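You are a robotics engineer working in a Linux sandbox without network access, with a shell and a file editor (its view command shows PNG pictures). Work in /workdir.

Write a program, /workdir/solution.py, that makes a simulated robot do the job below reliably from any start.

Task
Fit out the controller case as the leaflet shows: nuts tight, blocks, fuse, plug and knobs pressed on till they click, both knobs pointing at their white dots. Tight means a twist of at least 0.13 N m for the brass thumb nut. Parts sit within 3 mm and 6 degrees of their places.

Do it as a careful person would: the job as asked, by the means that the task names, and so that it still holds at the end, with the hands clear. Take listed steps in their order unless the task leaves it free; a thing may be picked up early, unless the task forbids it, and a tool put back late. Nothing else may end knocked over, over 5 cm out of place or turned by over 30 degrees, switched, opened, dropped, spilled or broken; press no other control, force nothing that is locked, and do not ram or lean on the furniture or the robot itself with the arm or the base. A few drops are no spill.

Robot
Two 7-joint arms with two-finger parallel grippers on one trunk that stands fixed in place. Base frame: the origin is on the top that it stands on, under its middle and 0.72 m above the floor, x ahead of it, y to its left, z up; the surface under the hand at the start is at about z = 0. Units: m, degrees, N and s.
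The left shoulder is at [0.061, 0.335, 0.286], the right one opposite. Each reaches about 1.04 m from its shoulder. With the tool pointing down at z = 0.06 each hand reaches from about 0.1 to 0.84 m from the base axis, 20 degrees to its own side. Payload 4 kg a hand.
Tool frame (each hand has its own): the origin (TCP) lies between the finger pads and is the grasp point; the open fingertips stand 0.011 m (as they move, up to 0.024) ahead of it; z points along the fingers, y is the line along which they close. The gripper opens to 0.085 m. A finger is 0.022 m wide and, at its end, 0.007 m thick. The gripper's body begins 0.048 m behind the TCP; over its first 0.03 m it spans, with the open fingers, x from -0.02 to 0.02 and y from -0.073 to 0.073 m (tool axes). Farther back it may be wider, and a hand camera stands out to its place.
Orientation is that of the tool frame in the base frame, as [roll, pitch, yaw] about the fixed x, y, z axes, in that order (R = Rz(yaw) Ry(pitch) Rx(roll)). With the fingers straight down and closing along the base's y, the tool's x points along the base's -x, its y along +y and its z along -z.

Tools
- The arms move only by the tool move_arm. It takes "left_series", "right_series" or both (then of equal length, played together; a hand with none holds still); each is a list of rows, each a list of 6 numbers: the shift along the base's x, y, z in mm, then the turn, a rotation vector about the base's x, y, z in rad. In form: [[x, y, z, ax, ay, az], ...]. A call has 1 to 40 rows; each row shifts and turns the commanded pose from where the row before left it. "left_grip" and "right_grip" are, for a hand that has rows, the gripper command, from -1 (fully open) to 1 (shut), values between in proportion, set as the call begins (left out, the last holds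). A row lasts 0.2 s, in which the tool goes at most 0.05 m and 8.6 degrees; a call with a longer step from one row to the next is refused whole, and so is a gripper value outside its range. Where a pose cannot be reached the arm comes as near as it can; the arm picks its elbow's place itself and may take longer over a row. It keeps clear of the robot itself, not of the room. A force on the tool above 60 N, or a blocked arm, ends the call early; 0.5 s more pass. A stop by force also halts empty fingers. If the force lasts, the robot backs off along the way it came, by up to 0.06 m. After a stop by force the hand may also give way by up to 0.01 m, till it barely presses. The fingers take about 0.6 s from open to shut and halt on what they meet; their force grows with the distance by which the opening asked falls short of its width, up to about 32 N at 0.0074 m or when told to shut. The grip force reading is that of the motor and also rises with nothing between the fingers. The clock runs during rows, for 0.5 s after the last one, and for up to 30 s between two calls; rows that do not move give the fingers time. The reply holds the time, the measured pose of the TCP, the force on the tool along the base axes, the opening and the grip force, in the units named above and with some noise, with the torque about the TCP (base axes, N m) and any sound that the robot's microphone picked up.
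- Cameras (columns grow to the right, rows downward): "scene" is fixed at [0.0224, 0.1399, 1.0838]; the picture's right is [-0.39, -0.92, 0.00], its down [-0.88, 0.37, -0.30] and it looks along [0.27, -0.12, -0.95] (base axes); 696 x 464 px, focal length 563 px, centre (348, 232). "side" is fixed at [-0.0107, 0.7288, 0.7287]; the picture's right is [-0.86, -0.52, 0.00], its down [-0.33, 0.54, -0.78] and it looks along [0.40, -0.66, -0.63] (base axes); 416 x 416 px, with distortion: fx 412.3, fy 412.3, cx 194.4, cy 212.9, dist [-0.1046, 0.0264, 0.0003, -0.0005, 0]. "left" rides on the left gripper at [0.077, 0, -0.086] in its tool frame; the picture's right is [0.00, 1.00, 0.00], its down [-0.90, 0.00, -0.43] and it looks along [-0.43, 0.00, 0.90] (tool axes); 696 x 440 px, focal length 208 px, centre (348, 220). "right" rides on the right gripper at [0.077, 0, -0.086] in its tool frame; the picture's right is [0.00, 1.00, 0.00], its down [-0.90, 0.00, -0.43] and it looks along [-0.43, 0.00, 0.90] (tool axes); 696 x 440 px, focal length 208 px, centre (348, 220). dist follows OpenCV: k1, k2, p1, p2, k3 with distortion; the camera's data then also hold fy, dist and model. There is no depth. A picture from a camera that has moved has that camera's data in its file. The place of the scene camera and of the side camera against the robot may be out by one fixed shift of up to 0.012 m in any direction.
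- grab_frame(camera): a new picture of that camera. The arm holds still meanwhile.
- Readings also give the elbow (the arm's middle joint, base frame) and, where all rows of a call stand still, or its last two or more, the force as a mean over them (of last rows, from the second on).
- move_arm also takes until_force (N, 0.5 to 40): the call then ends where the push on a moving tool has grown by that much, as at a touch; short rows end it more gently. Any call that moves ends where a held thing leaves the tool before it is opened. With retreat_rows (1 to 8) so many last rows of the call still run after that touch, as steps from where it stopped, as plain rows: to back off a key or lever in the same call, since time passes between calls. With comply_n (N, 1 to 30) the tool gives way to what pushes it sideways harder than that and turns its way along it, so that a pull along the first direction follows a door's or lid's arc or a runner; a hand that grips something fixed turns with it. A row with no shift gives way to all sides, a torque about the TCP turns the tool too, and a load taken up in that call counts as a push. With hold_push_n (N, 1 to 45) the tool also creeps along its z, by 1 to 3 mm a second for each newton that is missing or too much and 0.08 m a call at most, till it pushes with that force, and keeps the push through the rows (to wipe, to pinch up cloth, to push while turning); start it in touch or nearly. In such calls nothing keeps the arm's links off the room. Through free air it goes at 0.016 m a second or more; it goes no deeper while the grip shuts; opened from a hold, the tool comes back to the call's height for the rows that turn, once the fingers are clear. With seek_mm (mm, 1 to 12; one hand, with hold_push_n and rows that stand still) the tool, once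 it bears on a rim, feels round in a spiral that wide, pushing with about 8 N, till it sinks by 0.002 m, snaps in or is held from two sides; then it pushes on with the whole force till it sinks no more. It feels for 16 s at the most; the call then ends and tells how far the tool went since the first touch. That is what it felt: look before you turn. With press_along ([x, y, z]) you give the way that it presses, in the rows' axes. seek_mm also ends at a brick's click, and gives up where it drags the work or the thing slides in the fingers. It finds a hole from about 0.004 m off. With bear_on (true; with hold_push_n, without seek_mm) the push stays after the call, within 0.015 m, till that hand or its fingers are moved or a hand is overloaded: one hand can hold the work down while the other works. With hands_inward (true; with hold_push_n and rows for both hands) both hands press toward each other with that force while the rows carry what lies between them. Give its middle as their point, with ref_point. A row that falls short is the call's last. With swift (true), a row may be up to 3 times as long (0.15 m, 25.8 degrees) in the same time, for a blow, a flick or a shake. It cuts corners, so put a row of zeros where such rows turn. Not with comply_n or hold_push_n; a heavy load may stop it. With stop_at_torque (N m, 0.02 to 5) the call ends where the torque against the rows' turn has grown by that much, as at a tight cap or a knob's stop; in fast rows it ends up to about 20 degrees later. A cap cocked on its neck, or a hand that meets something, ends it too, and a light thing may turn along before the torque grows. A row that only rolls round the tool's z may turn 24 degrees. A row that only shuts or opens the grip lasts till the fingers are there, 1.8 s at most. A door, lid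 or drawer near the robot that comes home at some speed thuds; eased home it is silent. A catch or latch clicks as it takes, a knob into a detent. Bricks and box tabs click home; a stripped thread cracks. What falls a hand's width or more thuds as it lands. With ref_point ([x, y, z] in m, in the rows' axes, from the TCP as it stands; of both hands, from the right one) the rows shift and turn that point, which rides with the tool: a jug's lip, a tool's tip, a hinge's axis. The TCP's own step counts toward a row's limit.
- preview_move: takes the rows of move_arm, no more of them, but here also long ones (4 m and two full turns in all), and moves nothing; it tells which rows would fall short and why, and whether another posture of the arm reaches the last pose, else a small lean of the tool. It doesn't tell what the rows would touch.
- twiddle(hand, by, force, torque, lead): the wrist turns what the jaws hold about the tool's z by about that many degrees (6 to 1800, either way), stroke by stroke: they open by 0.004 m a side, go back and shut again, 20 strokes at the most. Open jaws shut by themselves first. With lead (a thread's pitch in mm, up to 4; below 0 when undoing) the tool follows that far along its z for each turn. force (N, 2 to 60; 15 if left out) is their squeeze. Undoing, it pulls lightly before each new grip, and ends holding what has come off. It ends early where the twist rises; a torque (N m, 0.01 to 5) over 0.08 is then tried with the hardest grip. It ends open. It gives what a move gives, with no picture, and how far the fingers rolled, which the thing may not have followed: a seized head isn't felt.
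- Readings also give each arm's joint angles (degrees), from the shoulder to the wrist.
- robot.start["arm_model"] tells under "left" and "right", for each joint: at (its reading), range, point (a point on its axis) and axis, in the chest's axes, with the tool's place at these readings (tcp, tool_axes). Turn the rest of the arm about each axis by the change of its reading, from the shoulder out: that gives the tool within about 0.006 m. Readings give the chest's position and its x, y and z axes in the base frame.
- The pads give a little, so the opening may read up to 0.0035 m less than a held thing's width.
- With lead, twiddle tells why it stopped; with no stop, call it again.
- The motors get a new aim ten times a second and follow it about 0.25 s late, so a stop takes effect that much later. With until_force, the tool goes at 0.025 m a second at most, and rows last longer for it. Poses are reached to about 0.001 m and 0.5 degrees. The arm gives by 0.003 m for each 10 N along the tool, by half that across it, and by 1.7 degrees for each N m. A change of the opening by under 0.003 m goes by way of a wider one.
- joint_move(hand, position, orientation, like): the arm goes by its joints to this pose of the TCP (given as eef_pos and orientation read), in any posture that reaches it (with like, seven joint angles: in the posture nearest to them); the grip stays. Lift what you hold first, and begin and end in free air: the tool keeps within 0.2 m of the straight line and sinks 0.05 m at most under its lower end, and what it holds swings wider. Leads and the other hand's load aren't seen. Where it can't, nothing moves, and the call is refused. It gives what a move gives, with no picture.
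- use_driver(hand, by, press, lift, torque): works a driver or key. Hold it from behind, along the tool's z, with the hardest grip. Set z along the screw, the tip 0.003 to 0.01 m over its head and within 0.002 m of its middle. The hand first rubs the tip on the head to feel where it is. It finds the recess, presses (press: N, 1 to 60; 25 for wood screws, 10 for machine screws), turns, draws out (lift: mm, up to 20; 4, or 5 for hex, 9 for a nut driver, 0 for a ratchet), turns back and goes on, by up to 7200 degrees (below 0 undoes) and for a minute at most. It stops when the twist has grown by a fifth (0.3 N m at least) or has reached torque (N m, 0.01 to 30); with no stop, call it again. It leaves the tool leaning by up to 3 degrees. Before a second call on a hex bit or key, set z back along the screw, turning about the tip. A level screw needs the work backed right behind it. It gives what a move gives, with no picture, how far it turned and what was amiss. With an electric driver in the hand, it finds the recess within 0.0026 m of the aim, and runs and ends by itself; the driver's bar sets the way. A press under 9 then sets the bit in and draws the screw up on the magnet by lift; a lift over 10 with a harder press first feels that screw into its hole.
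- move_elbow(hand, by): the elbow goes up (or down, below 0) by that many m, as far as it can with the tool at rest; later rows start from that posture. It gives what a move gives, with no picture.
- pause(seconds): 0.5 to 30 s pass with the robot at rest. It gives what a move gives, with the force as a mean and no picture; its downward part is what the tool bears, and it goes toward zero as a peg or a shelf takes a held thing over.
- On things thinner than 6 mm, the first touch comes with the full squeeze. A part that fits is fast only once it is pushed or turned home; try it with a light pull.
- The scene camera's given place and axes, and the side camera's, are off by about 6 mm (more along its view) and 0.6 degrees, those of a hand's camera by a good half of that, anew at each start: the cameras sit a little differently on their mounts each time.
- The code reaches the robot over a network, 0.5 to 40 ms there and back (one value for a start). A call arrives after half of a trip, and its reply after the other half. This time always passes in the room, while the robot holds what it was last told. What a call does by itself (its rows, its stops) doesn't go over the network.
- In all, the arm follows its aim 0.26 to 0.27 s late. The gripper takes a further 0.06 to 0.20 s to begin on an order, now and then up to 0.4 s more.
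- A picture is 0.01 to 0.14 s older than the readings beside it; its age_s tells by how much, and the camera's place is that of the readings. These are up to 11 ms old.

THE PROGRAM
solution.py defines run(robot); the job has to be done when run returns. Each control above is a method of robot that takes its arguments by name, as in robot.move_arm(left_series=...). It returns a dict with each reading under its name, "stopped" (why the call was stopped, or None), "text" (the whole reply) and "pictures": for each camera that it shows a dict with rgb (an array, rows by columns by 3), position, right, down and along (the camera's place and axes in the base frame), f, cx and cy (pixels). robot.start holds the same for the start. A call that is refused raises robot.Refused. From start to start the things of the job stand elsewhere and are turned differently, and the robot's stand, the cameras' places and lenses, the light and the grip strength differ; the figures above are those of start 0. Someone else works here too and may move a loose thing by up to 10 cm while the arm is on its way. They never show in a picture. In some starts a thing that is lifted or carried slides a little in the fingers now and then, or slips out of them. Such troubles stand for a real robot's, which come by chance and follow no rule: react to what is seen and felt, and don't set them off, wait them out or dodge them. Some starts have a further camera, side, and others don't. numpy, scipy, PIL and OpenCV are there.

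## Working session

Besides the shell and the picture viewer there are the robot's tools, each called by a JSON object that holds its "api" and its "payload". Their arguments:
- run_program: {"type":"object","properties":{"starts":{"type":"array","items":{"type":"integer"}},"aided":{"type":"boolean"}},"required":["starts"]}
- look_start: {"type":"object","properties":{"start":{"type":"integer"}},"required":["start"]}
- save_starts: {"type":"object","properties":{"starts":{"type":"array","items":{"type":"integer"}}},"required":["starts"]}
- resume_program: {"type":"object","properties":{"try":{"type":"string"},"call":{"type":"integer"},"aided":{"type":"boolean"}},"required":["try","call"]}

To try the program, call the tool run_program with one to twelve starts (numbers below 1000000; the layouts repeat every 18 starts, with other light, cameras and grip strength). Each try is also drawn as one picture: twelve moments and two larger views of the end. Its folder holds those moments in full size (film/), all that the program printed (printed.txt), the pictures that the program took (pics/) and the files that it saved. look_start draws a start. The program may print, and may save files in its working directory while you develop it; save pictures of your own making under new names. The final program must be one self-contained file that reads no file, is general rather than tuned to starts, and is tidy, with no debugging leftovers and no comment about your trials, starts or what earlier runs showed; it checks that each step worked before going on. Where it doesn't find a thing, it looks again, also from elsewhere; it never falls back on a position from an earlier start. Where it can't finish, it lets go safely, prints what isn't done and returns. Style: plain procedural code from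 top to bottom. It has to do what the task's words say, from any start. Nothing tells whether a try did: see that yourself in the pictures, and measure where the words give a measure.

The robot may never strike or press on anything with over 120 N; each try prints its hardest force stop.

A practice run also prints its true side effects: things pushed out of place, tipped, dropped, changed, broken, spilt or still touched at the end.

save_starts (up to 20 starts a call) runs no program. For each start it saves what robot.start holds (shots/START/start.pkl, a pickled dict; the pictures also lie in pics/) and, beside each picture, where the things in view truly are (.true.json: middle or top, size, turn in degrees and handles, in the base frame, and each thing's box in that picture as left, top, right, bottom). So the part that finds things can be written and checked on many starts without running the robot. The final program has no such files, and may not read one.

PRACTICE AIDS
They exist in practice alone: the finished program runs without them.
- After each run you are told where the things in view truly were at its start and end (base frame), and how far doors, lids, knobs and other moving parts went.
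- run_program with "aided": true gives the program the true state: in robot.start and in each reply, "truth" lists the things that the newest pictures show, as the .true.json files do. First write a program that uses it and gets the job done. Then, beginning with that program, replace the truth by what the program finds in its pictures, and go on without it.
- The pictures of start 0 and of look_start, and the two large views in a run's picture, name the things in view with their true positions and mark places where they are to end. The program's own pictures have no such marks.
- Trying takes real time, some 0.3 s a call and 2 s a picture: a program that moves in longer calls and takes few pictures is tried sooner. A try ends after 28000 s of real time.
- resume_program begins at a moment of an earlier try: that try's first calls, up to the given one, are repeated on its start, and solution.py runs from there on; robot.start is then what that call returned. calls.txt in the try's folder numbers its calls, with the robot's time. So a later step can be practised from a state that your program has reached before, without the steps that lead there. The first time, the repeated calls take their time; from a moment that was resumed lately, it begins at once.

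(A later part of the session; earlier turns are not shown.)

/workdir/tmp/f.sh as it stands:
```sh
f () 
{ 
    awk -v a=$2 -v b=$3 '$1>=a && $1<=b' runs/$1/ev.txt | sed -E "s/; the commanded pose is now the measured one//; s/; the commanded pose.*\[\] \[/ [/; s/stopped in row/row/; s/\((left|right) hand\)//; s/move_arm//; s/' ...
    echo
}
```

```bash
cd /workdir; cat src/c_look.py src/d_think.py src/d_where.py src/f_main.py; cat tmp/devlog.py
```

```text
# ---------------------------------------------------------------- taking pictures

LENS = np.array([77.0, 0.0, -86.0])


def take_picture(hand):
    """A view from this hand's camera, once the arm has settled."""
    act("pause", seconds=0.5)
    return view_of(S.robot.grab_frame(camera=hand)["pictures"][hand], hand)


def in_sight(eye, target, boxes):
    ray = np.linspace(target + (0, 0, 12), eye, 50)[3:]
    return distance(np.c_[ray, np.zeros(len(ray))], boxes) > 0


def vantage(hand, eyes, target, yaws):
    """The cost and pose of the handiest way to see the target with the camera at one of the eyes."""
    boxes, balls, now = obstacles(hand), gripper(85), joints(hand)
    options = []
    for eye in eyes:
        if target[2] < 50 and not in_sight(eye, target, boxes):
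            continue
        for yaw, lean in itertools.product(yaws, (0, 20, 40, -20)):
            T = turn("z", yaw) @ turn("y", -lean) @ DOWN
            T[:3, 3] = eye - T[:3, :3] @ LENS
            x, y, z = T[:3, :3].T @ (target - eye)
            if T[2, 3] > HOVER - 25 and -0.45 < x / z < 0.15 and abs(y) < 0.8 * z:
                q = solve(hand, T)
                if q is not None and abs(q[4]) < 70:
                    options.append((np.abs(q - now).max() + abs(lean) + norm(target - eye) / 2, q, T))
    for cost, q, T in sorted(options, key=lambda option: option[0]):
        if clearance(hand, q, balls, boxes) > 15 and any(routes(hand, now, q, balls, boxes)):
            return cost + 70 * (hand != S.working), T
    return np.inf, None


def look(target, eyes, hands, yaws=range(0, 360, 30)):
    """A view of the target from one of the eyes, or None if no hand gets there."""
    (_, T), hand = min(((vantage(hand, eyes, target, yaws), hand) for hand in hands), key=lambda pair: pair[0][0])
    if T is None:
        return None
    try:
        take_turn(hand)
        rise(hand)
        travel(hand, T)
    except Trouble as trouble:
        print(f"looking: {trouble}")
        return None
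    return take_picture(hand)


def look_around(target, heights, count):
    """Up to count views of the target from well different directions."""
    start = np.random.uniform(0, 45)
    eyes = np.vstack([apply(flat(*target[:2], start), circle(radius * height, 8, height))
                      for radius in (0.3, 0.55, 0.85) for height in heights])
    views = []
    while len(views) < count:
        view = look(target, eyes, [views[0].hand] if views else S.hands)
        view = view or look(target, eyes, S.hands)
        if view is None:
            break
        views.append(view)
        rays, taken = eyes - target, camera(view)[:3, 3] - target
        eyes = eyes[rays @ taken < np.cos(np.radians(25)) * norm(rays, axis=1) * norm(taken)]
    return views


# ---------------------------------------------------------------- recognising things

def in_case(points, margin=0):
    return (np.abs(apply(inv(S.case), points)[..., :2]) < np.add((136.5, 87), margin)).all(-1)


def floor_at(points):
    """The height of what lies under these points: the bench, the case's floor, or the board in it."""
    on_board = (np.abs(apply(inv(S.case), points)[..., :2] - BOARD_SEAT[:2]) < (102, 85)).all(-1) & bool(S.fitted)
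    return np.where(on_board, BOARD_SEAT[2], 21 * in_case(points))


def top_at(p):
    """The height of the highest fixed thing at a place in the case."""
    boxes = fixtures()
    return next((z - 3 for z in range(int(RIM), 24, -1) if distance(np.r_[p[:2], z, 3][None], boxes) <= 0), floor_at(p))


def shows(view, points):
    """Whether neither the fingers nor the case's walls hide these points."""
    eye, clear = camera(view)[:3, 3], sample(view.free, project(view, points)) > 0.99
    for z in (RIM, 55, 32):
        share = np.clip((z - points[..., 2:]) / (eye[2] - points[..., 2:]), 0, 1)
        clear &= in_case(points + share * (eye - points)) == in_case(points)
    return clear


def painted(views, points, colours, least=1):
    """For each colour, the share of the views that show it at each point, counted out of so many at least."""
    seen = [(view, shows(view, points), project(view, points)) for view in views]
    count = np.maximum(sum(clear for _, clear, _ in seen), least).astype(np.float32)
    return [sum(clear * sample(hue(view, name), pixels) for view, clear, pixels in seen) / count for name in colours]


def blobs(views, centre, reach, colours):
    """For each colour, the places round the centre with a small patch of it; first the plain ones on bare wood."""
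    points = plane(shift(*centre[:2]), reach, reach, 3)
    points[..., 2] = floor_at(points) + 9
    free = np.ones(points.shape[:2], bool)
    for frame, half, _ in zip(*fixtures([piece for thing in S.things if thing.kind == "board"
                                         for piece in thing_boxes(thing)])):
        free &= (np.abs(apply(frame, points)) > half + (3, 3, 6)).any(-1)
    found, (wood, *shares) = [], painted(views, points, ["wood", *colours])
    for share in shares:
        strength = (blur(share * free, 1.7) - 1.2 * blur(share * free, 7)) * free
        peaks = (strength == cv2.dilate(strength, np.ones((5, 5)))) & (strength > 0.07)
        found.append(points[peaks][np.argsort(-(strength * (0.1 + blur(wood, 7) ** 2))[peaks])])
    return found


def postures(kind):
    """The ways in which a part can rest, each as a list of poses on a floor at zero."""
    if kind in ROUND:
        ways = [(np.eye(4), 360 if kind == "knob" else 1), (turn("x", 180), 1), (turn("y", 90), 360)]
        ways += [(turn("y", 50), 360)] if kind == "nut" else []
    else:
        ways = [(np.eye(4), 180), (turn("x", 180), 180), (turn("y", 90), 360), (turn("x", 90), 360)]
    if kind == "plug":
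        ways += [(turn(axis, 45), 360) for axis in "xy"]
    return [np.array([flat(0, 0, yaw, height_of(kind, R) / 2) @ R for yaw in range(start, min(start + 180, span), 12)])
            for R, span in ways for start in range(0, span, 180)]


def right_way_round(part, views):
    """The part turned end for end where that fits better; a plug counts only with a lead leaving it."""
    options = [rated(part.kind, part.T @ turn(axis, angle), views) for axis, angle in zip("xxyz", (0, 180, 180, 180))]
    for option in options if part.kind == "plug" else ():
        lead = painted(views, apply(option.T, grid((-8, -10, -12, -14), [0], [4])[None]), ["orange"])[0].mean()
        option.merit += 100 * lead
        option.quality *= min(1, 0.5 + 5 * lead)
    return best_of(options)


def fit_part(kind, p, floor, views):
    """The best-fitting part of this kind near a point: at rest at the floor's height, or else leaning."""
    steps = np.linspace(-1, 1, 4) * (5 if "block" in kind else 3)
    offsets = np.array([shift(*p[:2] + d, floor) for d in grid(steps, steps)])
    views = [window(view, p, 40) for view in views]
    starts = []
    for poses in postures(kind):
        poses = (offsets[:, None] @ poses).reshape(-1, 4, 4)
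        scores = merit(kind, poses, views, 1.5)
        starts.append((scores.max(), poses[scores.argmax()]))
    fits = [polish(kind, T, views, (1.5, 1.5, 0, 0, 0, 6)) for _, T in sorted(starts, key=lambda start: -start[0])[:4]]
    best = best_of(fits)
    if 0.4 < best.quality < 1.35 or kind == "plug":
        leaning = [polish(kind, shift(z=2) @ fit.T, views, (3, 3, 4, 12, 12, 8)) for fit in fits]
        best = best_of([best] + [fit for fit in leaning if fit.merit > 1.15 * best.merit + 8
                                 and fit.T[2, 3] - height_of(kind, fit.T) / 2 > floor - 3])
    return right_way_round(best, views)


def recognise(views, centre, wanted):
    """The loose parts near a point: all kinds close by, and those of the wanted kind's colour farther out too."""
    found = [fit_part(wanted, centre, top_at(centre), views)] if in_case(centre) else []
    for colour, places in zip(COLOURS, blobs(views, centre, 135, COLOURS)):
        kinds = [kind for kind in SIZE if PAINT[kind][0] == colour]
        for p in places[(wanted in kinds) | (norm((places - centre)[:, :2], axis=1) < 75) & ~in_case(places)][:10]:
            if not any(other.quality > 1.2 and (np.abs(apply(inv(other.T), p)) < np.divide(SIZE[other.kind], 2)).all()
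                       for other in found):
                found += [fit_part(kind, p, floor_at(p), views) for kind in kinds]
    parts = []
    for part in sorted(found, key=lambda part: -part.merit):
        alone = all(apart(part, other) > 13 for other in parts + S.fitted[1:])
        if part.quality > 0.62 and alone and distance(np.r_[part.T[:3, 3], 2][None], fixtures()) > 0:
            parts.append(part)
            if part.kind == "knob" and upright(part.T):
                fits = [pointing(part.T, view) for view in views]
                pointer = sum((inv(part.T) @ T)[:2, 0] * max(match, 0) ** 4 for T, match in fits)
                part.T = part.T @ turn("z", heading(pointer))
    return parts


def apart(thing, other):
    return norm((thing.T - other.T)[:2, 3])


def board_pattern(x, y):
    d = np.maximum(np.abs(x) - 101.5, np.abs(y) - 77.5)
    inside, round_it = (d < 0) & (d > -25), (d > 0) & (d < 20)
    return inside / inside.sum() - round_it / round_it.sum()


def guess_board(views, centre, reach, z):
    """The level pose, up to half a turn, in which a board at this height covers the most blue."""
    points = plane(shift(*centre[:2], z), reach, reach, 4)
    return sweep(painted(views, points, ["blue"])[0], points, 4, board_pattern, 156, range(0, 180, 4))[1]


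def fit_board(views, centre):
    """The best-fitting board round a point: flat on the bench, or else at any height and lean."""
    fits = []
    for z, spread in ((3, (5, 5, 0, 0, 0, 2)), (34, (8, 8, 8, 8, 8, 3)), (70, (8, 8, 12, 10, 10, 3))):
        T = guess_board(views, centre, 300, z)
        fits += [polish("board", T @ turn("z", flip) @ shift(*SINK), views, spread, sigmas=(4, 2, 1, 0.5))
                 for flip in (0, 180)]
        if best_of(fits).quality > 1.2:
            break
    return best_of(fits)


def fit_leaflet(views):
    """The pose of the middle of the leaflet's lower edge, or None."""
    places = grid(range(130, 230, 6), range(-150, 151, 6), (-6, -3, 0, 3, 6))
    poses = np.array([S.case @ flat(*place) for place in places])
    views = [window(view, apply(S.case, (230, 0, 130)), 360) for view in views]
    scores = np.concatenate([merit("leaflet", batch, views, 2) for batch in np.array_split(poses, 10)])
    leaflet = polish("leaflet", poses[scores.argmax()], views, (3, 3, 0, 0, 0, 1.5))
    return leaflet.T if leaflet.merit > 60 else None


def trace_lead(views, centre, reach, step, share):
    """Bring the points of the plug's lead round this place up to date: those that this share of the views show."""
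    side, heights = np.arange(-reach - 20, reach + 21, step), np.arange(-8, 96, step)
    columns = grid(side, side, heights).reshape(-1, len(heights), 3) + np.r_[centre[:2], 0]
    found = []
    for batch in np.array_split(columns, 8):
        orange = painted(views, batch, ["orange"], min(len(views), 2 + len(views) // 5))[0]
        best = np.arange(len(batch)), gaussian_filter1d(orange, 5 / step, mode="constant").argmax(1)
        found.append(batch[best][orange[best] > share])
    found = np.vstack(found)
    S.lead = np.vstack([S.lead[(np.abs(S.lead - centre)[:, :2] > reach).any(1)],
                        found[norm(found - apply(S.case, SWITCH), axis=1) < LEAD_REACH - 20]])


def clutter(views):
    """The places round the case that don't show as bare bench."""
    points = plane(shift(*S.case[:2, 3]), 600, 600, 5)
    return points[blur(painted(views, points, ["wood"])[0], 1) < 0.45][:, :2]


def pointing(T, view):
    """A standing knob's pose with -x along its pointer, and how well its face matches.

    The pointer runs on down the knob's side, which tells the most where that side faces the camera.
    """
    top, side = plane(np.eye(4), 8, 8, 0.4), plane(shift(-7.6) @ turn("y", 90), 4.5, 2.4, 0.3).reshape(-1, 3)
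    r, grey = norm(top, axis=2), view.rgb.sum(2)
    face = blur(((r > 5.3) & (r < 7.1) | (np.abs(top[..., 1]) < 0.9) & (top[..., 0] < 0)).astype(np.float32), 1.3)
    patches = [(top[r < 6.4] + (0, 0, 9.5), face[r < 6.4]), (side, np.exp(-side[:, 1] ** 2))]

    def matches(x):
        pose = T @ flat(x[0], x[1], 10 * x[2])
        return [np.nan_to_num(np.corrcoef(sample(grey, project(view, apply(pose, points)[None]))[0], shade)[0, 1])
                for points, shade in patches]

    x = max(grid([0], [0], range(36)), key=lambda x: matches(x)[0])
    facing = abs(wrap(heading(-apply(inv(T), camera(view)[:3, 3])) - 10 * x[2])) < 40
    x = minimize(lambda x: -np.dot(matches(x), (1, facing)), x, method="Nelder-Mead",
                 options={"initial_simplex": x + 0.4 * np.eye(4, 3), "xatol": 0.01}).x
    return T @ flat(*x[:2], 10 * x[2]), matches(x)[0]


# ---------------------------------------------------------------- finding the work

def case_views(hand):
    """Views of the case from three heights, with the wrist turned both ways."""
    take_turn(hand)
    middle, yaw = apply(S.case, (0, 0, RIM)), heading(S.case[:2, 0])
    first = min((1, -1), key=lambda s: vantage(hand, [apply(S.case, (0, -20 * s, 290))], middle, [yaw + 90 * s])[0])
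    eyes = [(-60, -40, 400), (0, -20, 290), (0, -45, 226)]
    views = [look(middle, [apply(S.case, (x, y * s, z))], [hand], [yaw + 90 * s])
             for s, order in ((first, eyes), (-first, eyes[::-1])) for x, y, z in order]
    return [view for view in views if view]


def find_case():
    """Find the case, and calibrate on it the camera of each hand that reaches it."""
    views = [view_of(S.robot.start["pictures"][name], name if name in SIDE else None) for name in ("scene", *SIDE)]
    for y in (0, -300, 300, -150, 150):
        S.case = guess_case(views)
        views = []
        if S.case is not None:
            S.rest = {hand: rest_posture(hand) for hand in SIDE}
            near = [hand for hand in SIDE if norm((S.case[:3, 3] - shoulder(hand))[:2]) < 800]
            shots = {hand: case_views(hand) for hand in near}
            S.hands = [hand for hand in near if len(shots[hand]) > 3]
            views = [view for hand in S.hands for view in shots[hand]]
            case = guess_case(views[1::3]) if views else None
            case = None if case is None else calibrate(views, case)
            if case is not None:
                S.case = case
                for hand in S.hands:
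                    learn_wood(shots[hand])
                S.case = best_of(rated("stud bar", case @ turn("z", flip), views[::3]) for flip in (0, 180)).T
                return views[::3]
        S.mount.update(left=np.eye(4), right=np.eye(4))
        S.hands = list(SIDE)
        views += look_around(np.array([400.0, y, RIM]), (450,), 2)
        views.append(view_of(S.robot.grab_frame(camera="scene")["pictures"]["scene"]))
    raise Failure("the case wasn't found")


def survey(spots, views):
    """Look over the bench at these places round the case, and note where parts may lie."""
    views += [view for spot in spots for view in look_around(apply(S.case, (*spot, 0)), (340,), 1)]
    if not views:
        raise Trouble("the bench can't be looked over")
    if not S.fitted:
        board = SimpleNamespace(kind="board", T=guess_board(views, S.case[:3, 3], 700, 3) @ shift(*SINK), quality=0)
        S.things = [board] + [thing for thing in S.things if thing.kind != "board"]
    if S.leaflet is None:
        S.leaflet = fit_leaflet(views)
    S.clutter = clutter(views)
    trace_lead(views, apply(S.case, (-90, 150, 0)), 200, 3, 0.5)
    S.hints = {colour: sorted(places[:12], key=lambda p: any(norm(p - q) < 20 for q in S.empty))[:7]
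               for colour, places in zip(COLOURS, blobs(views, S.case[:3, 3], 540, COLOURS))}


def inspect(p, kind):
    """Look closely at a place and bring what is known of it up to date; gives the part of this kind there, or None."""
    views = look_around(p, (290,) if kind == "board" else (215, 280), 3)
    if len(views) < 2:
        found = []
    elif kind == "board":
        found = [board for board in [fit_board(views, p)] if board.quality > 0.8]
    else:
        found = recognise(views, p, kind)
        trace_lead(views, p, 50, 2, 0.75)
    S.hints = {colour: [q for q in places if norm((q - p)[:2]) > 30] for colour, places in S.hints.items()}
    S.things = found + [thing for thing in S.things if norm(thing.T[:2, 3] - p[:2]) > 40
                        and all(apart(thing, other) > 13 for other in found)]
    there = [thing for thing in found if thing.kind == kind and norm(thing.T[:2, 3] - p[:2]) < 40]
    S.empty += [] if there else [p]
    return best_of(there) if there else None


def locate(kind):
    """A loose part of this kind, just looked at from all sides."""
    for _ in range(4):
        for _ in range(8):
            known = sorted((thing for thing in S.things if thing.kind == kind),
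                           key=lambda thing: norm((thing.T - where(S.working))[:2, 3]) - 300 * min(thing.quality, 1))
            places = [thing.T[:3, 3] for thing in known] + S.hints.get(PAINT[kind][0], [])
            thing = inspect(places[0], kind) if places else None
            if thing is not None:
                return thing
        survey(BENCH + [(-60, 0), (60, 0), (120, -230), (-100, 380)], [])
    raise Failure(f"no {kind} is to be seen")


# ---------------------------------------------------------------- the job

def run(robot):
    vars(S).update(robot=robot, reply=robot.start, clicked=False, working=None, held=None, case=None, leaflet=None,
                   things=[], fitted=[], empty=[], lead=np.zeros((0, 3)), wood={},
                   mount={name: np.eye(4) for name in (None, *SIDE)})
    S.aim = {hand: where(hand) for hand in SIDE}
    S.rest = {hand: joints(hand) for hand in SIDE}
    try:
        survey(BENCH, find_case())
        board = S.case @ shift(*BOARD_SEAT)
        fit("board", board @ shift(*SINK))
        for kind, place in STEPS:
            if kind != "nut" and S.fitted[-1].kind == "nut":
                check_seat(S.fitted[0], board @ shift(*SINK))
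                board = S.fitted[0].T @ inv(shift(*SINK))
            fit(kind, board @ shift(*place))
        print("The case is fitted out.")
    except Exception as failure:
        steps = ["board"] + [kind for kind, _ in STEPS]
        print(f"Stopped because {failure}. Not fitted: {', '.join(steps[len(S.fitted):])}.")
    for step in ([recover] if S.held else []) + [lambda: park("left"), lambda: park("right")]:
        try:
            step()
        except Exception as trouble:
            print(f"Clearing away: {trouble}.")


# ---- dev logging
import pickle,time,sys,traceback,builtins
KIND={'circuit board':'board','brass thumb nut':'nut','four-way terminal block':'block4','three-way terminal block':'block3','pointer knob':'knob','cube fuse':'fuse','switch plug':'plug'}
LOG=[];EV=[]
def ev(*a):
    EV.append(f"{S.reply['time_s']:.0f} "+' '.join(str(np.round(x,2).tolist()) if isinstance(x,(float,np.ndarray,np.floating)) else str(x) for x in a))
def print(*a):
    if str(a[0]).startswith(('Stopped','Clearing')): EV.append(traceback.format_exc())
    if 'slipped' in str(a[0]): ev('    slip at',where(S.working)[:3,3].round(),str(S.slip)[:150])
    ev('PRINT',*a); builtins.print(f"{S.reply['time_s']:.0f}",*[str(x)[:90] for x in a])
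_act=act
def act(name,**k):
    S.gap0=S.held.gap if S.held else 0
    try: st=_act(name,**k)
    except Trouble: S.slip=(name,round(float(S.gap0),1),sys._getframe(2).f_code.co_name,sys._getframe(3).f_code.co_name,sys._getframe(4).f_code.co_name); raise
    h=k.get('hand') or ('left' if 'left_series' in k else 'right')
    heard=[l for l in S.reply['text'].splitlines() if l.startswith('heard')]
    if st or heard or name=='twiddle' or 'hold_push_n' in k:
        ev('   ',name,{a:b for a,b in k.items() if 'series' not in a and a not in('position','orientation','like','hand','ref_point')},'->',str(st)[:60],heard,where(h)[:3,3].round(1),'F',np.array(S.reply[h+'_ft_force']),'gap',round(opening(h),1))
    return st
def tlist(t): return [] if t is None else t['things'] if isinstance(t,dict) else t
def take_picture(hand):
    act('pause',seconds=0.5); r=S.robot.grab_frame(camera=hand); p=r['pictures'][hand]
    f=sys._getframe(1); names=[]
    while f: names.append(f.f_code.co_name); f=f.f_back
    tag=next((n for n in names if n in('case_views','survey','inspect','confirm','check_hold','check_seat','height_seen','set_pointer','find_case')),'?')
    LOG.append(dict(tag={'case_views':'cal','height_seen':'check_seat'}.get(tag,tag),t=S.reply['time_s'],cam=hand,pic={k:v for k,v in p.items() if k!='rgb'},truth=r.get('truth'),
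        read={k:v for k,v in S.reply.items() if k not in('pictures','text','truth','arm_model')},held=None if S.held is None else (S.held.kind,S.held.grasp.copy(),S.held.gap),
        things=[(t.kind,t.T.copy(),t.quality) for t in S.things],fitted=[(t.kind,t.T.copy()) for t in S.fitted],lead=S.lead.copy()))
    with open('pics.pkl','ab') as fh: pickle.dump(cv2.imencode('.png',p['rgb'])[1],fh)
    return view_of(p,hand)
def vs(t):
    c=[x for e in LOG[-3:] for x in tlist(e.get('truth')) if KIND.get(x['name'])==t.kind][::-1]
    s=f"{t.kind}{t.T[:3,3].round().astype(int).tolist()} y{heading(t.T[:2,0]):.0f} t{np.degrees(np.arccos(np.clip(t.T[2,2],-1,1))):.0f} q{t.quality:.2f}"
    if not c: return s
    p=apply(t.T,(-12*(t.kind=='board'),0,0)); x=min(c,key=lambda x:norm(np.array(x['centre'])*1000-p))
    d=p-np.array(x['centre'])*1000; dy=wrap(heading(t.T[:2,0])-x['yaw']-90)
    if t.kind in('block4','block3','fuse'): dy=wrap(2*dy)/2
    return s+f" (err {d.round(1).tolist()} {0 if t.kind=='nut' else dy:.0f} tilt {x['tilt']:.0f})"
_inspect=inspect
def inspect(p,kind):
    n=len(LOG); old=list(S.things); t=_inspect(p,kind)
    for e in LOG[n:]: e['group']=n; e['target']=p.copy(); e['tag']='side '+kind
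    ev('inspect',kind,p.round(),f'#{n}+{len(LOG)-n}','->',t and vs(t),'| others:',[vs(o) for o in S.things if o is not t and not any(o is x for x in old) and ('err' not in vs(o) or o.quality<1)]); return t
_polish=polish
def polish(*a,**k):
    S.last=_polish(*a,**k); return S.last
def wrapped(name):
    f=globals()[name]
    def g(*a):
        t=[x for x in a if hasattr(x,'kind')][0]; T0=t.T if S.held is None else where(S.working)@t.grasp
        if name=='check_seat': T0=a[1]
        try: return f(*a)
        finally:
            F=where(S.working) if name=='check_hold' else np.eye(4); x=''
            if name=='check_hold': x=f"pitch {Rotation.from_matrix((inv(F)@S.last.T@inv(T0)@F)[:3,:3]).as_rotvec(degrees=True)[1]:.1f} believed "+vs(SimpleNamespace(kind=t.kind,T=F@t.grasp,quality=0)).split('(')[-1]
            if name=='confirm' and t.kind=='knob': x='final '+vs(t).split('(')[-1]
            ev(name,f'#{len(LOG)-1}',S.working,f'lean {lean_of(where(S.working)):.0f}',vs(S.last),'moved',(F[:3,:3].T@(S.last.T-T0)[:3,3]).round(1),x)
    globals()[name]=g
for _n in('confirm','check_hold'): wrapped(_n)
_hs=height_seen
def height_seen(thing,seat,count):
    r=_hs(thing,seat,count); ev('height_seen',f'#{len(LOG)-1}',r,vs(S.last),'off',(S.last.T-seat)[:3,3].round(1)); return r
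_pick=pick
def pick(thing,way):
    ev('pick',thing.kind,way.hand,f'lean {lean_of(way.take):.0f} cost {way.cost:.0f} w{way.width} g{way.gap} across {heading(way.take[:2,1]):.0f}',way.grasp[:3,3].round(1),'e',way.entry.round()); _pick(thing,way)
_grip=grip
def grip(hand,gap):
    _grip(hand,gap)
    if gap==0 and sys._getframe(1).f_code.co_name!='tighten': ev('    shut',opening(hand),where(hand)[:3,3].round(1))
_pointing=pointing
def pointing(T,view):
    r=_pointing(T,view)
    if sys._getframe(1).f_code.co_name in('confirm','set_pointer'): ev('pointing',vs(SimpleNamespace(kind='knob',T=r[0],quality=r[1])))
    return r
_survey=survey
def survey(spots,views):
    if 'case' not in LOG[0]: LOG[0].update(case=S.case,mount=dict(S.mount),hands=S.hands,rest=S.rest,wood=S.wood); ev('case',S.case[:2,3],heading(S.case[:2,0]),S.hands)
    _survey(spots,views); LOG[0]['leaflet']=S.leaflet; ev('survey',len(views),'leaflet',None if S.leaflet is None else S.leaflet[:2,3].round())
_staging=staging_plan
def staging_plan(thing,seats,righting=False):
    r=_staging(thing,seats,righting)
    if righting: return r
    ev('staging',thing.kind,r[1] and (round(r[0]),r[1].hand,round(lean_of(r[1].take)),r[2][:3,3].round().tolist(),round(float(r[2][2,2]),1),round(heading(r[2][:2,1])-90))); return r
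_fp=fitting_plan
def fitting_plan(thing,seats):
    r=_fp(thing,seats)
    if sys._getframe(1).f_code.co_name=='fetch' and r[0]>1000: ev('plan',r[0])
    return r
_swing=swing
def swing(h,q):
    r=_swing(h,q)
    if not r: ev('REFUSED',joints(h).round(),q.round())
    return r
_tw=twist_withstood
def twist_withstood(hand):
    r=_tw(hand); ev('twist',r,S.reply[hand+'_grip_force'],joints(hand).round()); return r
_fitting=fit
def fit(kind,seat):
    ev('== fit',kind); open('ev.txt','w').write('\n'.join(EV)); _fitting(kind,seat)
_run=run
def run(robot):
    t0=time.time(); LOG.append(dict(tag='start',truth=robot.start.get('truth'),pics={n:dict(pic={k:v for k,v in p.items() if k!='rgb'},png=cv2.imencode('.png',p['rgb'])[1]) for n,p in robot.start['pictures'].items()},read={k:v for k,v in robot.start.items() if k not in('pictures','text','truth','arm_model')}))
    try: _run(robot)
    except Exception: EV.append(traceback.format_exc()); builtins.print(traceback.format_exc()[-400:])
    finally:
        pickle.dump(LOG,open('log.pkl','wb')); open('ev.txt','w').write('\n'.join(EV)); builtins.print('wall',round(time.time()-t0),'MB',__import__('resource').getrusage(0).ru_maxrss//1024)
```

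```bash
cd /workdir; source tmp/f.sh; f 039_start90 1000 1420 | head -120
```

```text
1002 {until_force: 12} -> row 8 : the force on the tool changed [heard: snap] [324.3, 7.1, 66.6] F [0.8, 0.5, 0.4] gap 14.8
1011 height_seen #74 0.28 block3[325, 10, 46] y-0 t0 q1.32 (err [0.5, 0.5, 1.9] -0 tilt 0) off [0.6, 0.3, 1.7]
1011 == fit block4
1023 inspect block4 [215.0, 227.0, 10.0] #75+3 -> block4[216, 227, 10] y50 t0 q1.20 (err [-0.2, 0.7, -0.5] 1 tilt 0) | others: []
1023 pick block4 right lean 0 cost 2 w15 g35 across 50 [0.0, 0.0, 21.5] e [0.0, 0.0, 0.0]
1039 confirm #78 right lean 0 block4[216, 226, 10] y49 t0 q1.62 (err [0.4, 0.2, -0.5] 0 tilt 0) moved [0.6, -0.5, 0.0] 
1043 shut 14.8 [216.3, 226.8, 32.3]
1051 check_hold #79 right lean 0 block4[324, 62, 70] y0 t2 q1.21 (err [0.2, -1.2, -0.4] 0 tilt 0) moved [-0.6, -0.0, 1.1] pitch -2.2 believed err [0.2, -0.9, -0.1] 0 tilt
1054 {until_force: 12} -> row 7 : the force on the tool changed [] [324.2, 63.0, 72.1] F [0.6, -0.8, 1.0] gap 14.8
1057 {hold_push_n: 16, seek_mm: 3} -> row 2 : it sank and bears again, or i [heard: snap] [324.0, 62.4, 65.7] F [0.0, 0.4, 0.5] gap 14.8
1066 height_seen #81 0.24 block4[324, 63, 45] y0 t0 q1.42 (err [-0.1, 0.7, 0.5] 0 tilt 0) off [-0.0, 0.5, 0.4]
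1066 == fit fuse
1077 inspect fuse [68.0, -59.0, 9.0] #82+3 -> fuse[64, -58, 11] y98 t0 q1.18 (err [-0.3, 0.0, 0.0] 2 tilt 0) | others: []
1077 pick fuse left lean 15 cost 76 w16 g36 across -172 [2.2, 0.0, 23.2] e [0.0, 0.0, 0.0]
1094 confirm #85 left lean 15 fuse[64, -58, 11] y95 t0 q1.34 (err [-0.3, 0.3, 0.0] -1 tilt 0) moved [0.0, 0.3, 0.0] 
1099 shut 16.0 [63.7, -61.2, 34.7]
1108 slip at [480.0, 10.0, 95.0] (joint_move, 0.0, swing, step_to, bring)
1108 PRINT fuse: the fuse slipped out of the fingers
1117 height_seen #88 inf fuse[480, 8, 49] y179 t0 q0.27 (err [-36.3, 2.2, 16.8] -1 tilt 0) off [2.8, -2.1, 4.1]
1127 inspect fuse [477.0, 10.0, 10.0] #89+3 -> None | others: []
1136 inspect fuse [517.0, 6.0, 32.0] #92+3 -> fuse[516, 6, 32] y0 t0 q1.04 (err [0.3, -0.1, 0.0] 0 tilt 0) | others: []
1136 plan inf
1136 staging fuse None
1136 staging fuse None
1136 PRINT fuse: no hand can take the fuse where it lies
1146 inspect fuse [516.0, 6.0, 32.0] #95+3 -> fuse[516, 6, 32] y0 t0 q1.17 (err [-0.1, -0.4, 0.0] 0 tilt 0) | others: []
1146 plan inf
1146 staging fuse None
1146 staging fuse None
1146 PRINT fuse: no hand can take the fuse where it lies
1157 inspect fuse [516.0, 6.0, 32.0] #98+3 -> fuse[516, 6, 32] y0 t0 q1.18 (err [0.3, -0.2, 0.0] 0 tilt 0) | others: []
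1157 plan inf
1157 staging fuse None
1157 staging fuse None
1157 PRINT fuse: no hand can take the fuse where it lies
1168 inspect fuse [516.0, 6.0, 32.0] #101+3 -> fuse[516, 6, 32] y1 t0 q1.21 (err [0.2, -0.1, 0.0] 1 tilt 0) | others: []
1168 plan inf
1168 staging fuse None
1168 staging fuse None
1168 PRINT fuse: no hand can take the fuse where it lies
1177 inspect fuse [516.0, 6.0, 32.0] #104+3 -> fuse[516, 6, 32] y1 t0 q1.18 (err [0.4, -0.3, 0.0] 1 tilt 0) | others: []
1177 plan inf
1177 staging fuse (451, left, 30, [435.0, -170.0, 11.0], 1.0, 1)
1177 pick fuse left lean 30 cost 451 w16 g23 across -89 [-1.7, 0.0, 25.9] e [0.0, 0.0, 0.0]
1188 confirm #107 left lean 30 fuse[516, 6, 32] y0 t0 q1.38 (err [-0.0, -0.1, 0.0] 0 tilt 0) moved [-0.4, 0.1, 0.0] 
1191 {until_force: 5} -> row 7 : the force on the tool changed [] [504.5, 5.8, 71.1] F [-1.9, 2.1, 1.1] gap 22.6
1191 PRINT fuse: the fingers met something beside the fuse
1202 inspect fuse [516.0, 6.0, 32.0] #108+3 -> fuse[516, 6, 32] y1 t0 q1.04 (err [0.1, -0.1, 0.0] 1 tilt 0) | others: []
1202 plan inf
1202 staging fuse None
1202 staging fuse None
1202 PRINT fuse: no hand can take the fuse where it lies
1212 inspect fuse [516.0, 6.0, 32.0] #111+3 -> fuse[516, 6, 32] y-0 t0 q1.17 (err [0.2, -0.1, 0.0] -0 tilt 0) | others: []
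1212 plan inf
1212 staging fuse None
1212 staging fuse None
1212 PRINT fuse: no hand can take the fuse where it lies
1223 inspect fuse [516.0, 6.0, 32.0] #114+3 -> fuse[516, 6, 32] y-180 t0 q1.18 (err [0.3, -0.2, 0.0] 0 tilt 0) | others: []
1223 plan inf
1223 staging fuse (2337, right, 30, [435.0, -170.0, 11.0], 1.0, -90)
1223 pick fuse right lean 30 cost 2337 w16 g23 across -90 [-1.7, 0.0, 25.9] e [0.0, 0.0, 0.0]
1245 confirm #117 right lean 30 fuse[516, 6, 32] y-180 t0 q1.50 (err [-0.1, 0.1, 0.0] 0 tilt 0) moved [-0.4, 0.3, 0.0] 
1248 {until_force: 5} -> row 7 : the force on the tool changed [] [504.1, 7.1, 71.0] F [-0.5, 0.1, 0.5] gap 23.2
1248 PRINT fuse: the fingers met something beside the fuse
1259 inspect fuse [516.0, 6.0, 32.0] #118+3 -> fuse[516, 6, 32] y-179 t0 q1.25 (err [0.2, -0.2, 0.0] 1 tilt 0) | others: []
1259 plan inf
1259 staging fuse None
1259 staging fuse None
1259 PRINT fuse: no hand can take the fuse where it lies
1269 inspect fuse [516.0, 6.0, 32.0] #121+3 -> fuse[517, 6, 32] y1 t0 q1.20 (err [0.5, -0.1, 0.0] 1 tilt 0) | others: []
1269 plan inf
1269 staging fuse None
1269 staging fuse None
1269 PRINT fuse: no hand can take the fuse where it lies
1278 inspect fuse [517.0, 6.0, 32.0] #124+3 -> fuse[516, 6, 32] y-179 t0 q1.08 (err [0.2, -0.2, 0.0] 1 tilt 0) | others: []
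1278 plan inf
1278 staging fuse (4255, right, 30, [435.0, -170.0, 11.0], 1.0, -89)
1278 pick fuse right lean 30 cost 4255 w16 g23 across -89 [-1.7, 0.0, 25.9] e [0.0, 0.0, 0.0]
1288 confirm #127 right lean 30 fuse[516, 6, 32] y180 t0 q1.45 (err [0.0, -0.2, 0.0] -0 tilt 0) moved [-0.2, 0.0, 0.0] 
1291 {until_force: 5} -> row 7 : the force on the tool changed [] [504.8, 7.0, 71.1] F [-0.7, -0.1, 0.2] gap 23.2
1291 PRINT fuse: the fingers met something beside the fuse
1302 inspect fuse [516.0, 6.0, 32.0] #128+3 -> fuse[516, 6, 32] y-179 t0 q1.25 (err [0.5, -0.1, 0.0] 1 tilt 0) | others: []
1302 plan inf
1302 staging fuse None
1302 staging fuse None
1302 PRINT fuse: no hand can take the fuse where it lies
1312 inspect fuse [516.0, 6.0, 32.0] #131+3 -> fuse[516, 6, 32] y0 t0 q1.26 (err [0.4, -0.2, 0.0] 0 tilt 0) | others: []
1312 plan inf
1312 staging fuse (6372, right, 30, [435.0, -170.0, 11.0], 1.0, -270)
1312 pick fuse right lean 30 cost 6372 w16 g23 across -90 [-1.7, 0.0, 25.9] e [0.0, 0.0, 0.0]
1320 confirm #134 right lean 30 fuse[516, 6, 32] y-0 t0 q1.45 (err [-0.3, 0.0, 0.0] -0 tilt 0) moved [-0.8, 0.2, 0.0] 
1323 {until_force: 5} -> row 7 : the force on the tool changed [] [504.9, 6.9, 71.4] F [-1.3, 1.7, 0.8] gap 23.2
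1323 PRINT fuse: the fingers met something beside the fuse
1334 inspect fuse [516.0, 6.0, 32.0] #135+3 -> fuse[516, 6, 32] y1 t0 q1.25 (err [0.3, -0.2, 0.0] 1 tilt 0) | others: []
1334 plan inf
1334 staging fuse None
1334 staging fuse None
1334 PRINT fuse: no hand can take the fuse where it lies
1344 inspect fuse [516.0, 6.0, 32.0] #138+3 -> fuse[516, 6, 32] y-0 t0 q1.28 (err [0.4, -0.3, 0.0] -0 tilt 0) | others: []
1344 plan inf
1344 staging fuse (8561, right, 30, [435.0, -170.0, 11.0], 1.0, 90)
1344 pick fuse right lean 30 cost 8561 w16 g23 across -90 [-1.7, 0.0, 25.9] e [0.0, 0.0, 0.0]
1352 confirm #141 right lean 30 fuse[516, 5, 32] y1 t0 q1.46 (err [-0.1, -0.7, 0.0] 1 tilt 0) moved [-0.6, -0.4, 0.0] 
1355 {until_force: 5} -> row 7 : the force on the tool changed [] [504.3, 6.1, 71.3] F [0.9, 2.0, 0.4] gap 23.2
1355 PRINT fuse: the fingers met something beside the fuse
1366 inspect fuse [516.0, 5.0, 32.0] #142+3 -> fuse[516, 6, 32] y0 t0 q1.08 (err [0.4, -0.2, 0.0] 0 tilt 0) | others: []
1366 plan inf
1366 staging fuse None
1366 staging fuse None
1366 PRINT fuse: no hand can take the fuse where it lies
1376 inspect fuse [516.0, 6.0, 32.0] #145+3 -> fuse[516, 6, 32] y0 t0 q1.10 (err [0.3, -0.2, 0.0] 0 tilt 0) | others: []
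1376 plan inf
1376 staging fuse (10325, left, 30, [435.0, -170.0, 11.0], 1.0, 0)
1376 pick fuse left lean 30 cost 10325 w16 g23 across -90 [-1.7, 0.0, 25.9] e [0.0, 0.0, 0.0]
1390 confirm #148 left lean 30 fuse[516, 5, 32] y1 t0 q1.39 (err [-0.2, -0.6, 0.0] 1 tilt 0) moved [-0.5, -0.4, 0.0] 
1393 {until_force: 5} -> row 7 : the force on the tool changed [] [504.0, 5.5, 71.2] F [-1.5, 2.0, -0.5] gap 22.6
1393 PRINT fuse: the fingers met something beside the fuse
1404 inspect fuse [516.0, 5.0, 32.0] #149+3 -> fuse[515, 6, 33] y0 t7 q1.16 (err [-0.9, -0.2, 0.6] 0 tilt 0) | others: []
1404 plan inf
1404 staging fuse None
```

```bash
cd /workdir; source tmp/f.sh; grep -n "== fit" runs/039_start97/ev.txt | tail -3; grep -n "plug" runs/039_start97/ev.txt | head -5 | cut -c1-200; f 039_start97 1330 2460 | cut -c1-150 | grep -v "^[0-9]* plan inf" | grep -v "shut" | head -150
```

```text
125:1144 == fit knob
138:1222 == fit plug
295:    ev('== fit',kind); open('ev.txt','w').write('\n'.join(EV)); _fitting(kind,seat)
138:1222 == fit plug
139:1232 inspect plug [456.0, 183.0, 7.0] #127+3 -> plug[456, 183, 7] y101 t90 q1.17 (err [0.2, 0.5, -0.5] 2 tilt 90) | others: []
141:1232 staging plug (605, 'left', 45, [394.0, 269.0, 12.0], 1.0, -232)
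142:1232 pick plug left lean 45 cost 605 w21 g41 across 11 [4.3, 0.0, 25.0] e [7.0, -34.0, 4.0]
143:1250 confirm #130 left lean 45 plug[456, 184, 7] y98 t90 q1.34 (err [0.2, 0.5, -0.5] -1 tilt 90) moved [0.0, 0.1, 0.0] 
1339 {until_force: 3} -> row 4 : the force on the tool changed [] [378.9, 230.9, 36.5] F [-2.6, -3.4, 1.4] gap 21.8
1350 {} -> row 3 : the arm was blocked (hand on [] [317.1, 244.0, 80.2] F [-0.7, -9.5, -2.9] gap 29.9
1357 inspect plug [399.0, 239.0, 21.0] #135+3 -> None | others: []
1372 inspect plug [242.0, 97.0, 9.0] #138+3 -> None | others: []
1388 inspect plug [575.0, 187.0, 9.0] #141+3 -> None | others: []
1403 inspect plug [587.0, -179.0, 9.0] #144+3 -> None | others: []
1432 survey 7 leaflet [584.0, -10.0]
1444 inspect plug [212.0, 109.0, 9.0] #154+3 -> plug[208, 109, 10] y-69 t96 q0.85 (err [0.7, -0.2, -2.0] -130 tilt 90) | others: []
1444 staging plug (1481, right, 0, [194.0, 210.0, 10.0], 0.0, 30)
1444 pick plug right lean 0 cost 1481 w18 g38 across 59 [-0.0, 0.0, 17.7] e [0.0, 0.0, 0.0]
1456 confirm #157 right lean 0 plug[205, 111, 10] y-69 t96 q1.19 (err [-2.4, 1.6, -2.0] -130 tilt 90) moved [-3.1, 1.7, 0.0] 
1456 PRINT plug: the plug isnt where it was
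1466 inspect plug [208.0, 109.0, 10.0] #158+3 -> plug[207, 109, 10] y48 t102 q0.79 (err [0.5, -0.3, -2.0] -13 tilt 90) | others: []
1466 staging plug (1597, right, 15, [194.0, 210.0, 8.0], -0.0, -196)
1466 pick plug right lean 15 cost 1597 w18 g38 across 58 [5.3, 0.0, 19.2] e [0.0, 0.0, 0.0]
1478 confirm #161 right lean 15 plug[208, 108, 10] y50 t102 q0.82 (err [1.1, -0.9, -2.0] -11 tilt 90) moved [0.7, -0.6, 0.0] 
1493 {until_force: 3} -> row 6 : the force on the tool changed [] [194.2, 209.4, 31.7] F [0.0, -0.5, 1.1] gap 18.6
1508 inspect plug [194.0, 210.0, 12.0] #162+3 -> plug[199, 192, 7] y15 t90 q1.33 (err [0.3, 0.7, -0.5] 0 tilt 90) | others: []
1508 staging plug (639, right, 45, [194.0, 210.0, 12.0], 1.0, -212)
1508 pick plug right lean 45 cost 639 w21 g41 across -75 [4.3, 0.0, 25.0] e [27.0, 7.0, 28.0]
1527 confirm #165 right lean 45 plug[199, 191, 7] y13 t90 q1.29 (err [0.2, 0.4, -0.5] -2 tilt 90) moved [-0.0, -0.3, 0.0] 
1534 PRINT plug: the fingers didnt close on the plug alone
1547 inspect plug [199.0, 191.0, 7.0] #166+3 -> plug[187, 184, 7] y2 t90 q1.24 (err [0.2, 0.3, -0.5] 1 tilt 90) | others: []
1547 staging plug (673, right, 45, [194.0, 210.0, 9.0], 1.0, -185)
1547 pick plug right lean 45 cost 673 w21 g41 across 92 [-1.5, 0.0, 27.8] e [35.0, 1.0, 4.0]
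1569 confirm #169 right lean 45 plug[187, 184, 7] y1 t90 q1.32 (err [0.3, 0.4, -0.5] -0 tilt 90) moved [0.1, 0.1, 0.0] 
1596 {until_force: 3} -> row 7 : the force on the tool changed [] [215.7, 207.7, 29.7] F [-0.8, 0.7, 2.0] gap 21.2
1610 inspect plug [195.0, 210.0, 11.0] #170+3 -> None | others: []
1628 inspect plug [149.0, 325.0, 9.0] #173+3 -> None | others: []
1643 inspect plug [206.0, 193.0, 12.0] #176+3 -> plug[206, 193, 13] y-176 t23 q0.99 (err [-0.9, 0.7, -0.5] -0 tilt 25) | others: []
1643 pick plug right lean 0 cost 530 w21 g31 across 95 [-4.0, 0.0, 19.3] e [-35.0, -3.0, 4.0]
1660 confirm #179 right lean 0 plug[207, 193, 13] y-173 t23 q1.10 (err [-0.1, 0.9, -0.5] 3 tilt 25) moved [0.8, 0.3, 0.0] 
1683 check_hold #180 right lean 3 plug[471, 59, 64] y0 t6 q0.65 (err [10.4, -0.2, -2.6] -4 tilt 4) moved [1.1, 0.0, 4.4] pitch -6.3 believed err [9.4,
1683 PRINT plug: the plug has shifted in the fingers
1690 {until_force: 3} -> row 7 : the force on the tool changed [] [199.9, 209.5, 30.7] F [0.0, 0.3, 0.7] gap 21.0
1703 inspect plug [195.0, 210.0, 12.0] #181+3 -> plug[182, 194, 7] y35 t90 q0.72 (err [-0.3, 0.6, -0.5] 0 tilt 90) | others: []
1703 staging plug (1050, right, 45, [194.0, 210.0, 13.0], 1.0, -212)
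1703 pick plug right lean 45 cost 1050 w21 g41 across -70 [5.1, 0.0, 24.3] e [-33.0, -12.0, 4.0]
1723 confirm #184 right lean 45 plug[182, 194, 7] y35 t90 q0.90 (err [-0.1, 0.6, -0.5] 0 tilt 90) moved [0.3, 0.0, 0.0] 
1747 {until_force: 3} -> row 3 : the force on the tool changed [] [232.0, 172.6, 45.3] F [2.2, -8.0, 3.9] gap 27.2
1762 inspect plug [215.0, 184.0, 31.0] #185+3 -> None | others: [plug[321, 193, 9] y-100 t0 q0.69 (err [-1.7, 3.1, 2.0] -174 tilt 90)]
1775 inspect plug [321.0, 193.0, 9.0] #188+3 -> plug[323, 190, 7] y74 t90 q0.80 (err [-0.4, 0.0, -0.5] 0 tilt 90) | others: []
1775 staging plug (658, left, 45, [349.0, 264.0, 13.0], 1.0, -241)
1775 pick plug left lean 45 cost 658 w21 g41 across -16 [5.1, 0.0, 24.3] e [8.0, 27.0, 28.0]
1803 confirm #191 left lean 45 plug[327, 188, 7] y77 t90 q0.71 (err [4.3, -2.1, -0.5] 3 tilt 90) moved [4.7, -2.1, 0.0] 
1803 PRINT plug: the plug isnt where it was
1815 inspect plug [323.0, 190.0, 7.0] #192+3 -> plug[322, 190, 7] y75 t90 q0.75 (err [-0.6, 0.0, -0.5] 1 tilt 90) | others: []
1815 staging plug (1424, left, 15, [333.0, 222.0, 6.0], -0.0, -150)
1815 pick plug left lean 15 cost 1424 w21 g41 across -15 [2.0, 0.0, 22.3] e [3.0, 10.0, 39.0]
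1836 confirm #195 left lean 15 plug[322, 190, 7] y71 t90 q0.73 (err [-0.8, -0.1, -0.5] -3 tilt 90) moved [-0.2, -0.2, 0.0] 
1850 slip at [338.0, 224.0, 140.0] (joint_move, 0.0, swing, <genexpr>, travel)
1850 PRINT plug: the plug slipped out of the fingers
1860 inspect plug [334.0, 222.0, 10.0] #196+3 -> None | others: []
1884 inspect plug [728.0, -263.0, 9.0] #199+3 -> None | others: []
1898 inspect plug [383.0, 148.0, 9.0] #202+3 -> None | others: [plug[330, 190, 7] y-153 t90 q0.80 (err [-0.8, -0.2, -0.5] -180 tilt 90)]
1913 inspect plug [330.0, 190.0, 7.0] #205+3 -> plug[331, 190, 7] y28 t90 q0.85 (err [-0.5, -0.2, -0.5] 1 tilt 90) | others: []
1913 staging plug (294, left, 45, [347.0, 216.0, 9.0], 1.0, -153)
1913 pick plug left lean 45 cost 294 w21 g41 across 118 [-1.5, 0.0, 27.8] e [0.0, 0.0, 0.0]
1942 confirm #208 left lean 45 plug[331, 190, 7] y28 t90 q1.10 (err [0.2, -0.1, -0.5] 1 tilt 90) moved [0.7, 0.0, 0.0] 
1962 {until_force: 3} -> row 6 : the force on the tool changed [] [362.8, 224.1, 32.9] F [-2.3, -3.4, 1.6] gap 21.3
1977 inspect plug [344.0, 215.0, 15.0] #209+3 -> None | others: [plug[376, 186, 7] y98 t90 q0.97 (err [-0.6, 0.2, -0.5] 1 tilt 90)]
1990 inspect plug [376.0, 186.0, 7.0] #212+3 -> plug[378, 187, 7] y-61 t90 q0.62 (err [0.5, 1.4, -0.5] -158 tilt 90) | others: []
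1990 staging plug (757, right, 45, [359.0, 210.0, 12.0], 1.0, -168)
1990 pick plug right lean 45 cost 757 w21 g41 across -88 [-4.3, 0.0, 25.0] e [35.0, 1.0, 4.0]
2021 confirm #215 right lean 45 plug[377, 187, 7] y-58 t90 q1.00 (err [-0.1, 1.1, -0.5] -155 tilt 90) moved [-0.7, -0.2, 0.0] 
2050 {until_force: 3} -> row 8 : the force on the tool changed [] [337.9, 205.2, 25.0] F [0.4, 0.3, 0.9] gap 18.3
2066 inspect plug [359.0, 210.0, 10.0] #216+3 -> plug[346, 201, 12] y171 t81 q0.82 (err [0.6, 2.4, -2.4] 174 tilt 58) | others: []
2066 staging plug (1814, left, 45, [366.0, 257.0, 7.0], -0.0, 37)
2066 pick plug left lean 45 cost 1814 w18 g38 across -100 [-2.7, 0.0, 23.6] e [34.0, -6.0, 4.0]
2092 confirm #219 left lean 45 plug[350, 195, 12] y174 t81 q0.57 (err [5.1, -3.7, -2.4] 177 tilt 58) moved [4.5, -6.1, 0.0] 
2092 PRINT plug: the plug isnt where it was
2104 inspect plug [346.0, 201.0, 12.0] #220+3 -> plug[344, 199, 18] y172 t39 q0.69 (err [-0.8, -0.5, 3.5] 175 tilt 58) | others: []
2104 staging plug (577, left, 0, [347.0, 216.0, 9.0], 1.0, -51)
2104 pick plug left lean 0 cost 577 w13 g33 across -8 [-14.0, 0.0, 12.7] e [5.0, 35.0, 4.0]
2120 confirm #223 left lean 0 plug[345, 198, 18] y172 t39 q0.85 (err [0.1, -0.7, 3.5] 175 tilt 58) moved [0.8, -0.3, 0.0] 
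2132 REFUSED [18.0, 14.0, 2.0, 126.0, -0.0, 39.0, -98.0] [-1.0, 35.0, 0.0, 107.0, -24.0, 72.0, 157.0]
2149 {until_force: 3} -> row 4 : the force on the tool changed [] [343.7, 214.0, 39.4] F [-0.1, -1.4, 1.0] gap 13.4
2161 inspect plug [346.0, 216.0, 20.0] #224+3 -> plug[329, 223, 15] y-13 t126 q1.19 (err [0.0, -0.0, 0.4] 28 tilt 127) | others: []
2161 staging plug (1645, right, 30, [333.0, 222.0, 10.0], -0.0, -178)
2161 pick plug right lean 30 cost 1645 w21 g41 across 49 [-2.0, 0.0, 17.5] e [26.0, -23.0, 4.0]
2186 confirm #227 right lean 30 plug[328, 223, 15] y-13 t126 q1.09 (err [-0.5, 0.5, 0.4] 28 tilt 127) moved [-0.6, 0.5, 0.0] 
2207 {until_force: 3} -> row 8 : the force on the tool changed [] [335.5, 221.5, 26.1] F [-0.3, -1.7, -0.1] gap 20.8
2221 inspect plug [333.0, 221.0, 8.0] #228+3 -> plug[315, 224, 13] y-14 t151 q1.34 (err [0.1, 0.2, 1.3] 3 tilt 151) | others: []
2221 staging plug (1570, right, 15, [320.0, 226.0, 8.0], -0.0, 26)
2221 pick plug right lean 15 cost 1570 w21 g41 across 72 [-7.3, 0.0, 18.8] e [-33.0, 11.0, 4.0]
2240 confirm #231 right lean 15 plug[315, 224, 13] y-13 t151 q0.79 (err [-0.2, 0.3, 1.3] 4 tilt 151) moved [-0.4, 0.1, 0.0] 
2267 {until_force: 3} -> row 3 : the force on the tool changed [] [311.7, 221.3, 45.3] F [0.0, -0.4, 4.5] gap 21.5
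2282 inspect plug [321.0, 226.0, 28.0] #232+3 -> plug[310, 233, 14] y134 t147 q1.15 (err [-0.1, 0.2, 1.0] -171 tilt 145) | others: []
2282 staging plug (1591, right, 15, [306.0, 229.0, 9.0], 0.0, -8)
2282 pick plug right lean 15 cost 1591 w21 g41 across -144 [7.5, 0.0, 17.9] e [-21.0, 28.0, 4.0]
2303 confirm #235 right lean 15 plug[310, 233, 14] y133 t147 q1.33 (err [-0.4, 0.2, 1.0] -172 tilt 145) moved [-0.2, -0.0, 0.0] 
2324 {until_force: 3} -> row 3 : the force on the tool changed [] [313.0, 229.1, 41.6] F [1.0, -0.3, 2.0] gap 21.2
2338 inspect plug [306.0, 230.0, 23.0] #236+3 -> plug[301, 240, 13] y112 t154 q1.08 (err [-0.2, -0.2, 0.5] -178 tilt 154) | others: []
2338 staging plug (1193, right, 15, [248.0, 229.0, 10.0], 0.0, -7)
2338 pick plug right lean 15 cost 1193 w21 g41 across 20 [-5.2, 0.0, 18.9] e [-4.0, 10.0, 39.0]
2360 confirm #239 right lean 15 plug[301, 240, 13] y113 t154 q1.11 (err [-0.0, 0.3, 0.5] -177 tilt 154) moved [0.2, 0.5, 0.0] 
2380 {until_force: 3} -> row 4 : the force on the tool changed [] [259.3, 228.4, 35.3] F [0.2, -0.5, 2.0] gap 21.2
2393 inspect plug [249.0, 230.0, 20.0] #240+3 -> plug[246, 240, 12] y169 t66 q0.79 (err [-0.5, 0.0, -3.4] -145 tilt 125) | others: []
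2393 plan 1058.58
2393 pick plug right lean 68 cost 1050 w21 g31 across 70 [-2.0, 0.0, 25.5] e [33.0, -12.0, 4.0]
2405 confirm #243 right lean 68 plug[249, 243, 12] y164 t66 q0.42 (err [2.6, 2.6, -3.4] -150 tilt 125) moved [3.1, 2.6, 0.0] 
2405 PRINT plug: the plug isnt where it was
2418 inspect plug [246.0, 240.0, 12.0] #244+3 -> plug[246, 239, 11] y144 t45 q0.68 (err [0.1, -1.4, -4.0] -170 tilt 125) | others: []
2418 pick plug right lean 30 cost 873 w21 g31 across 54 [5.4, 0.0, 23.7] e [-28.0, 21.0, 4.0]
2429 confirm #247 right lean 30 plug[246, 239, 11] y146 t45 q0.91 (err [0.5, -1.0, -4.0] -168 tilt 125) moved [0.4, 0.4, 0.0] 
2451 check_hold #248 right lean 15 plug[468, 58, 72] y0 t10 q0.45 (err [-3.1, 0.3, -0.6] -143 tilt 169) moved [-3.2, -0.0, -2.4] pitch 10.3 believed e
2451 PRINT plug: the plug has shifted in the fingers
2451 PRINT Stopped because the plug couldnt be fitted. Not fitted: plug.
2458 {until_force: 3} -> row 8 : the force on the tool changed [] [249.1, 229.5, 32.7] F [0.7, -1.0, 1.0] gap 24.1
```

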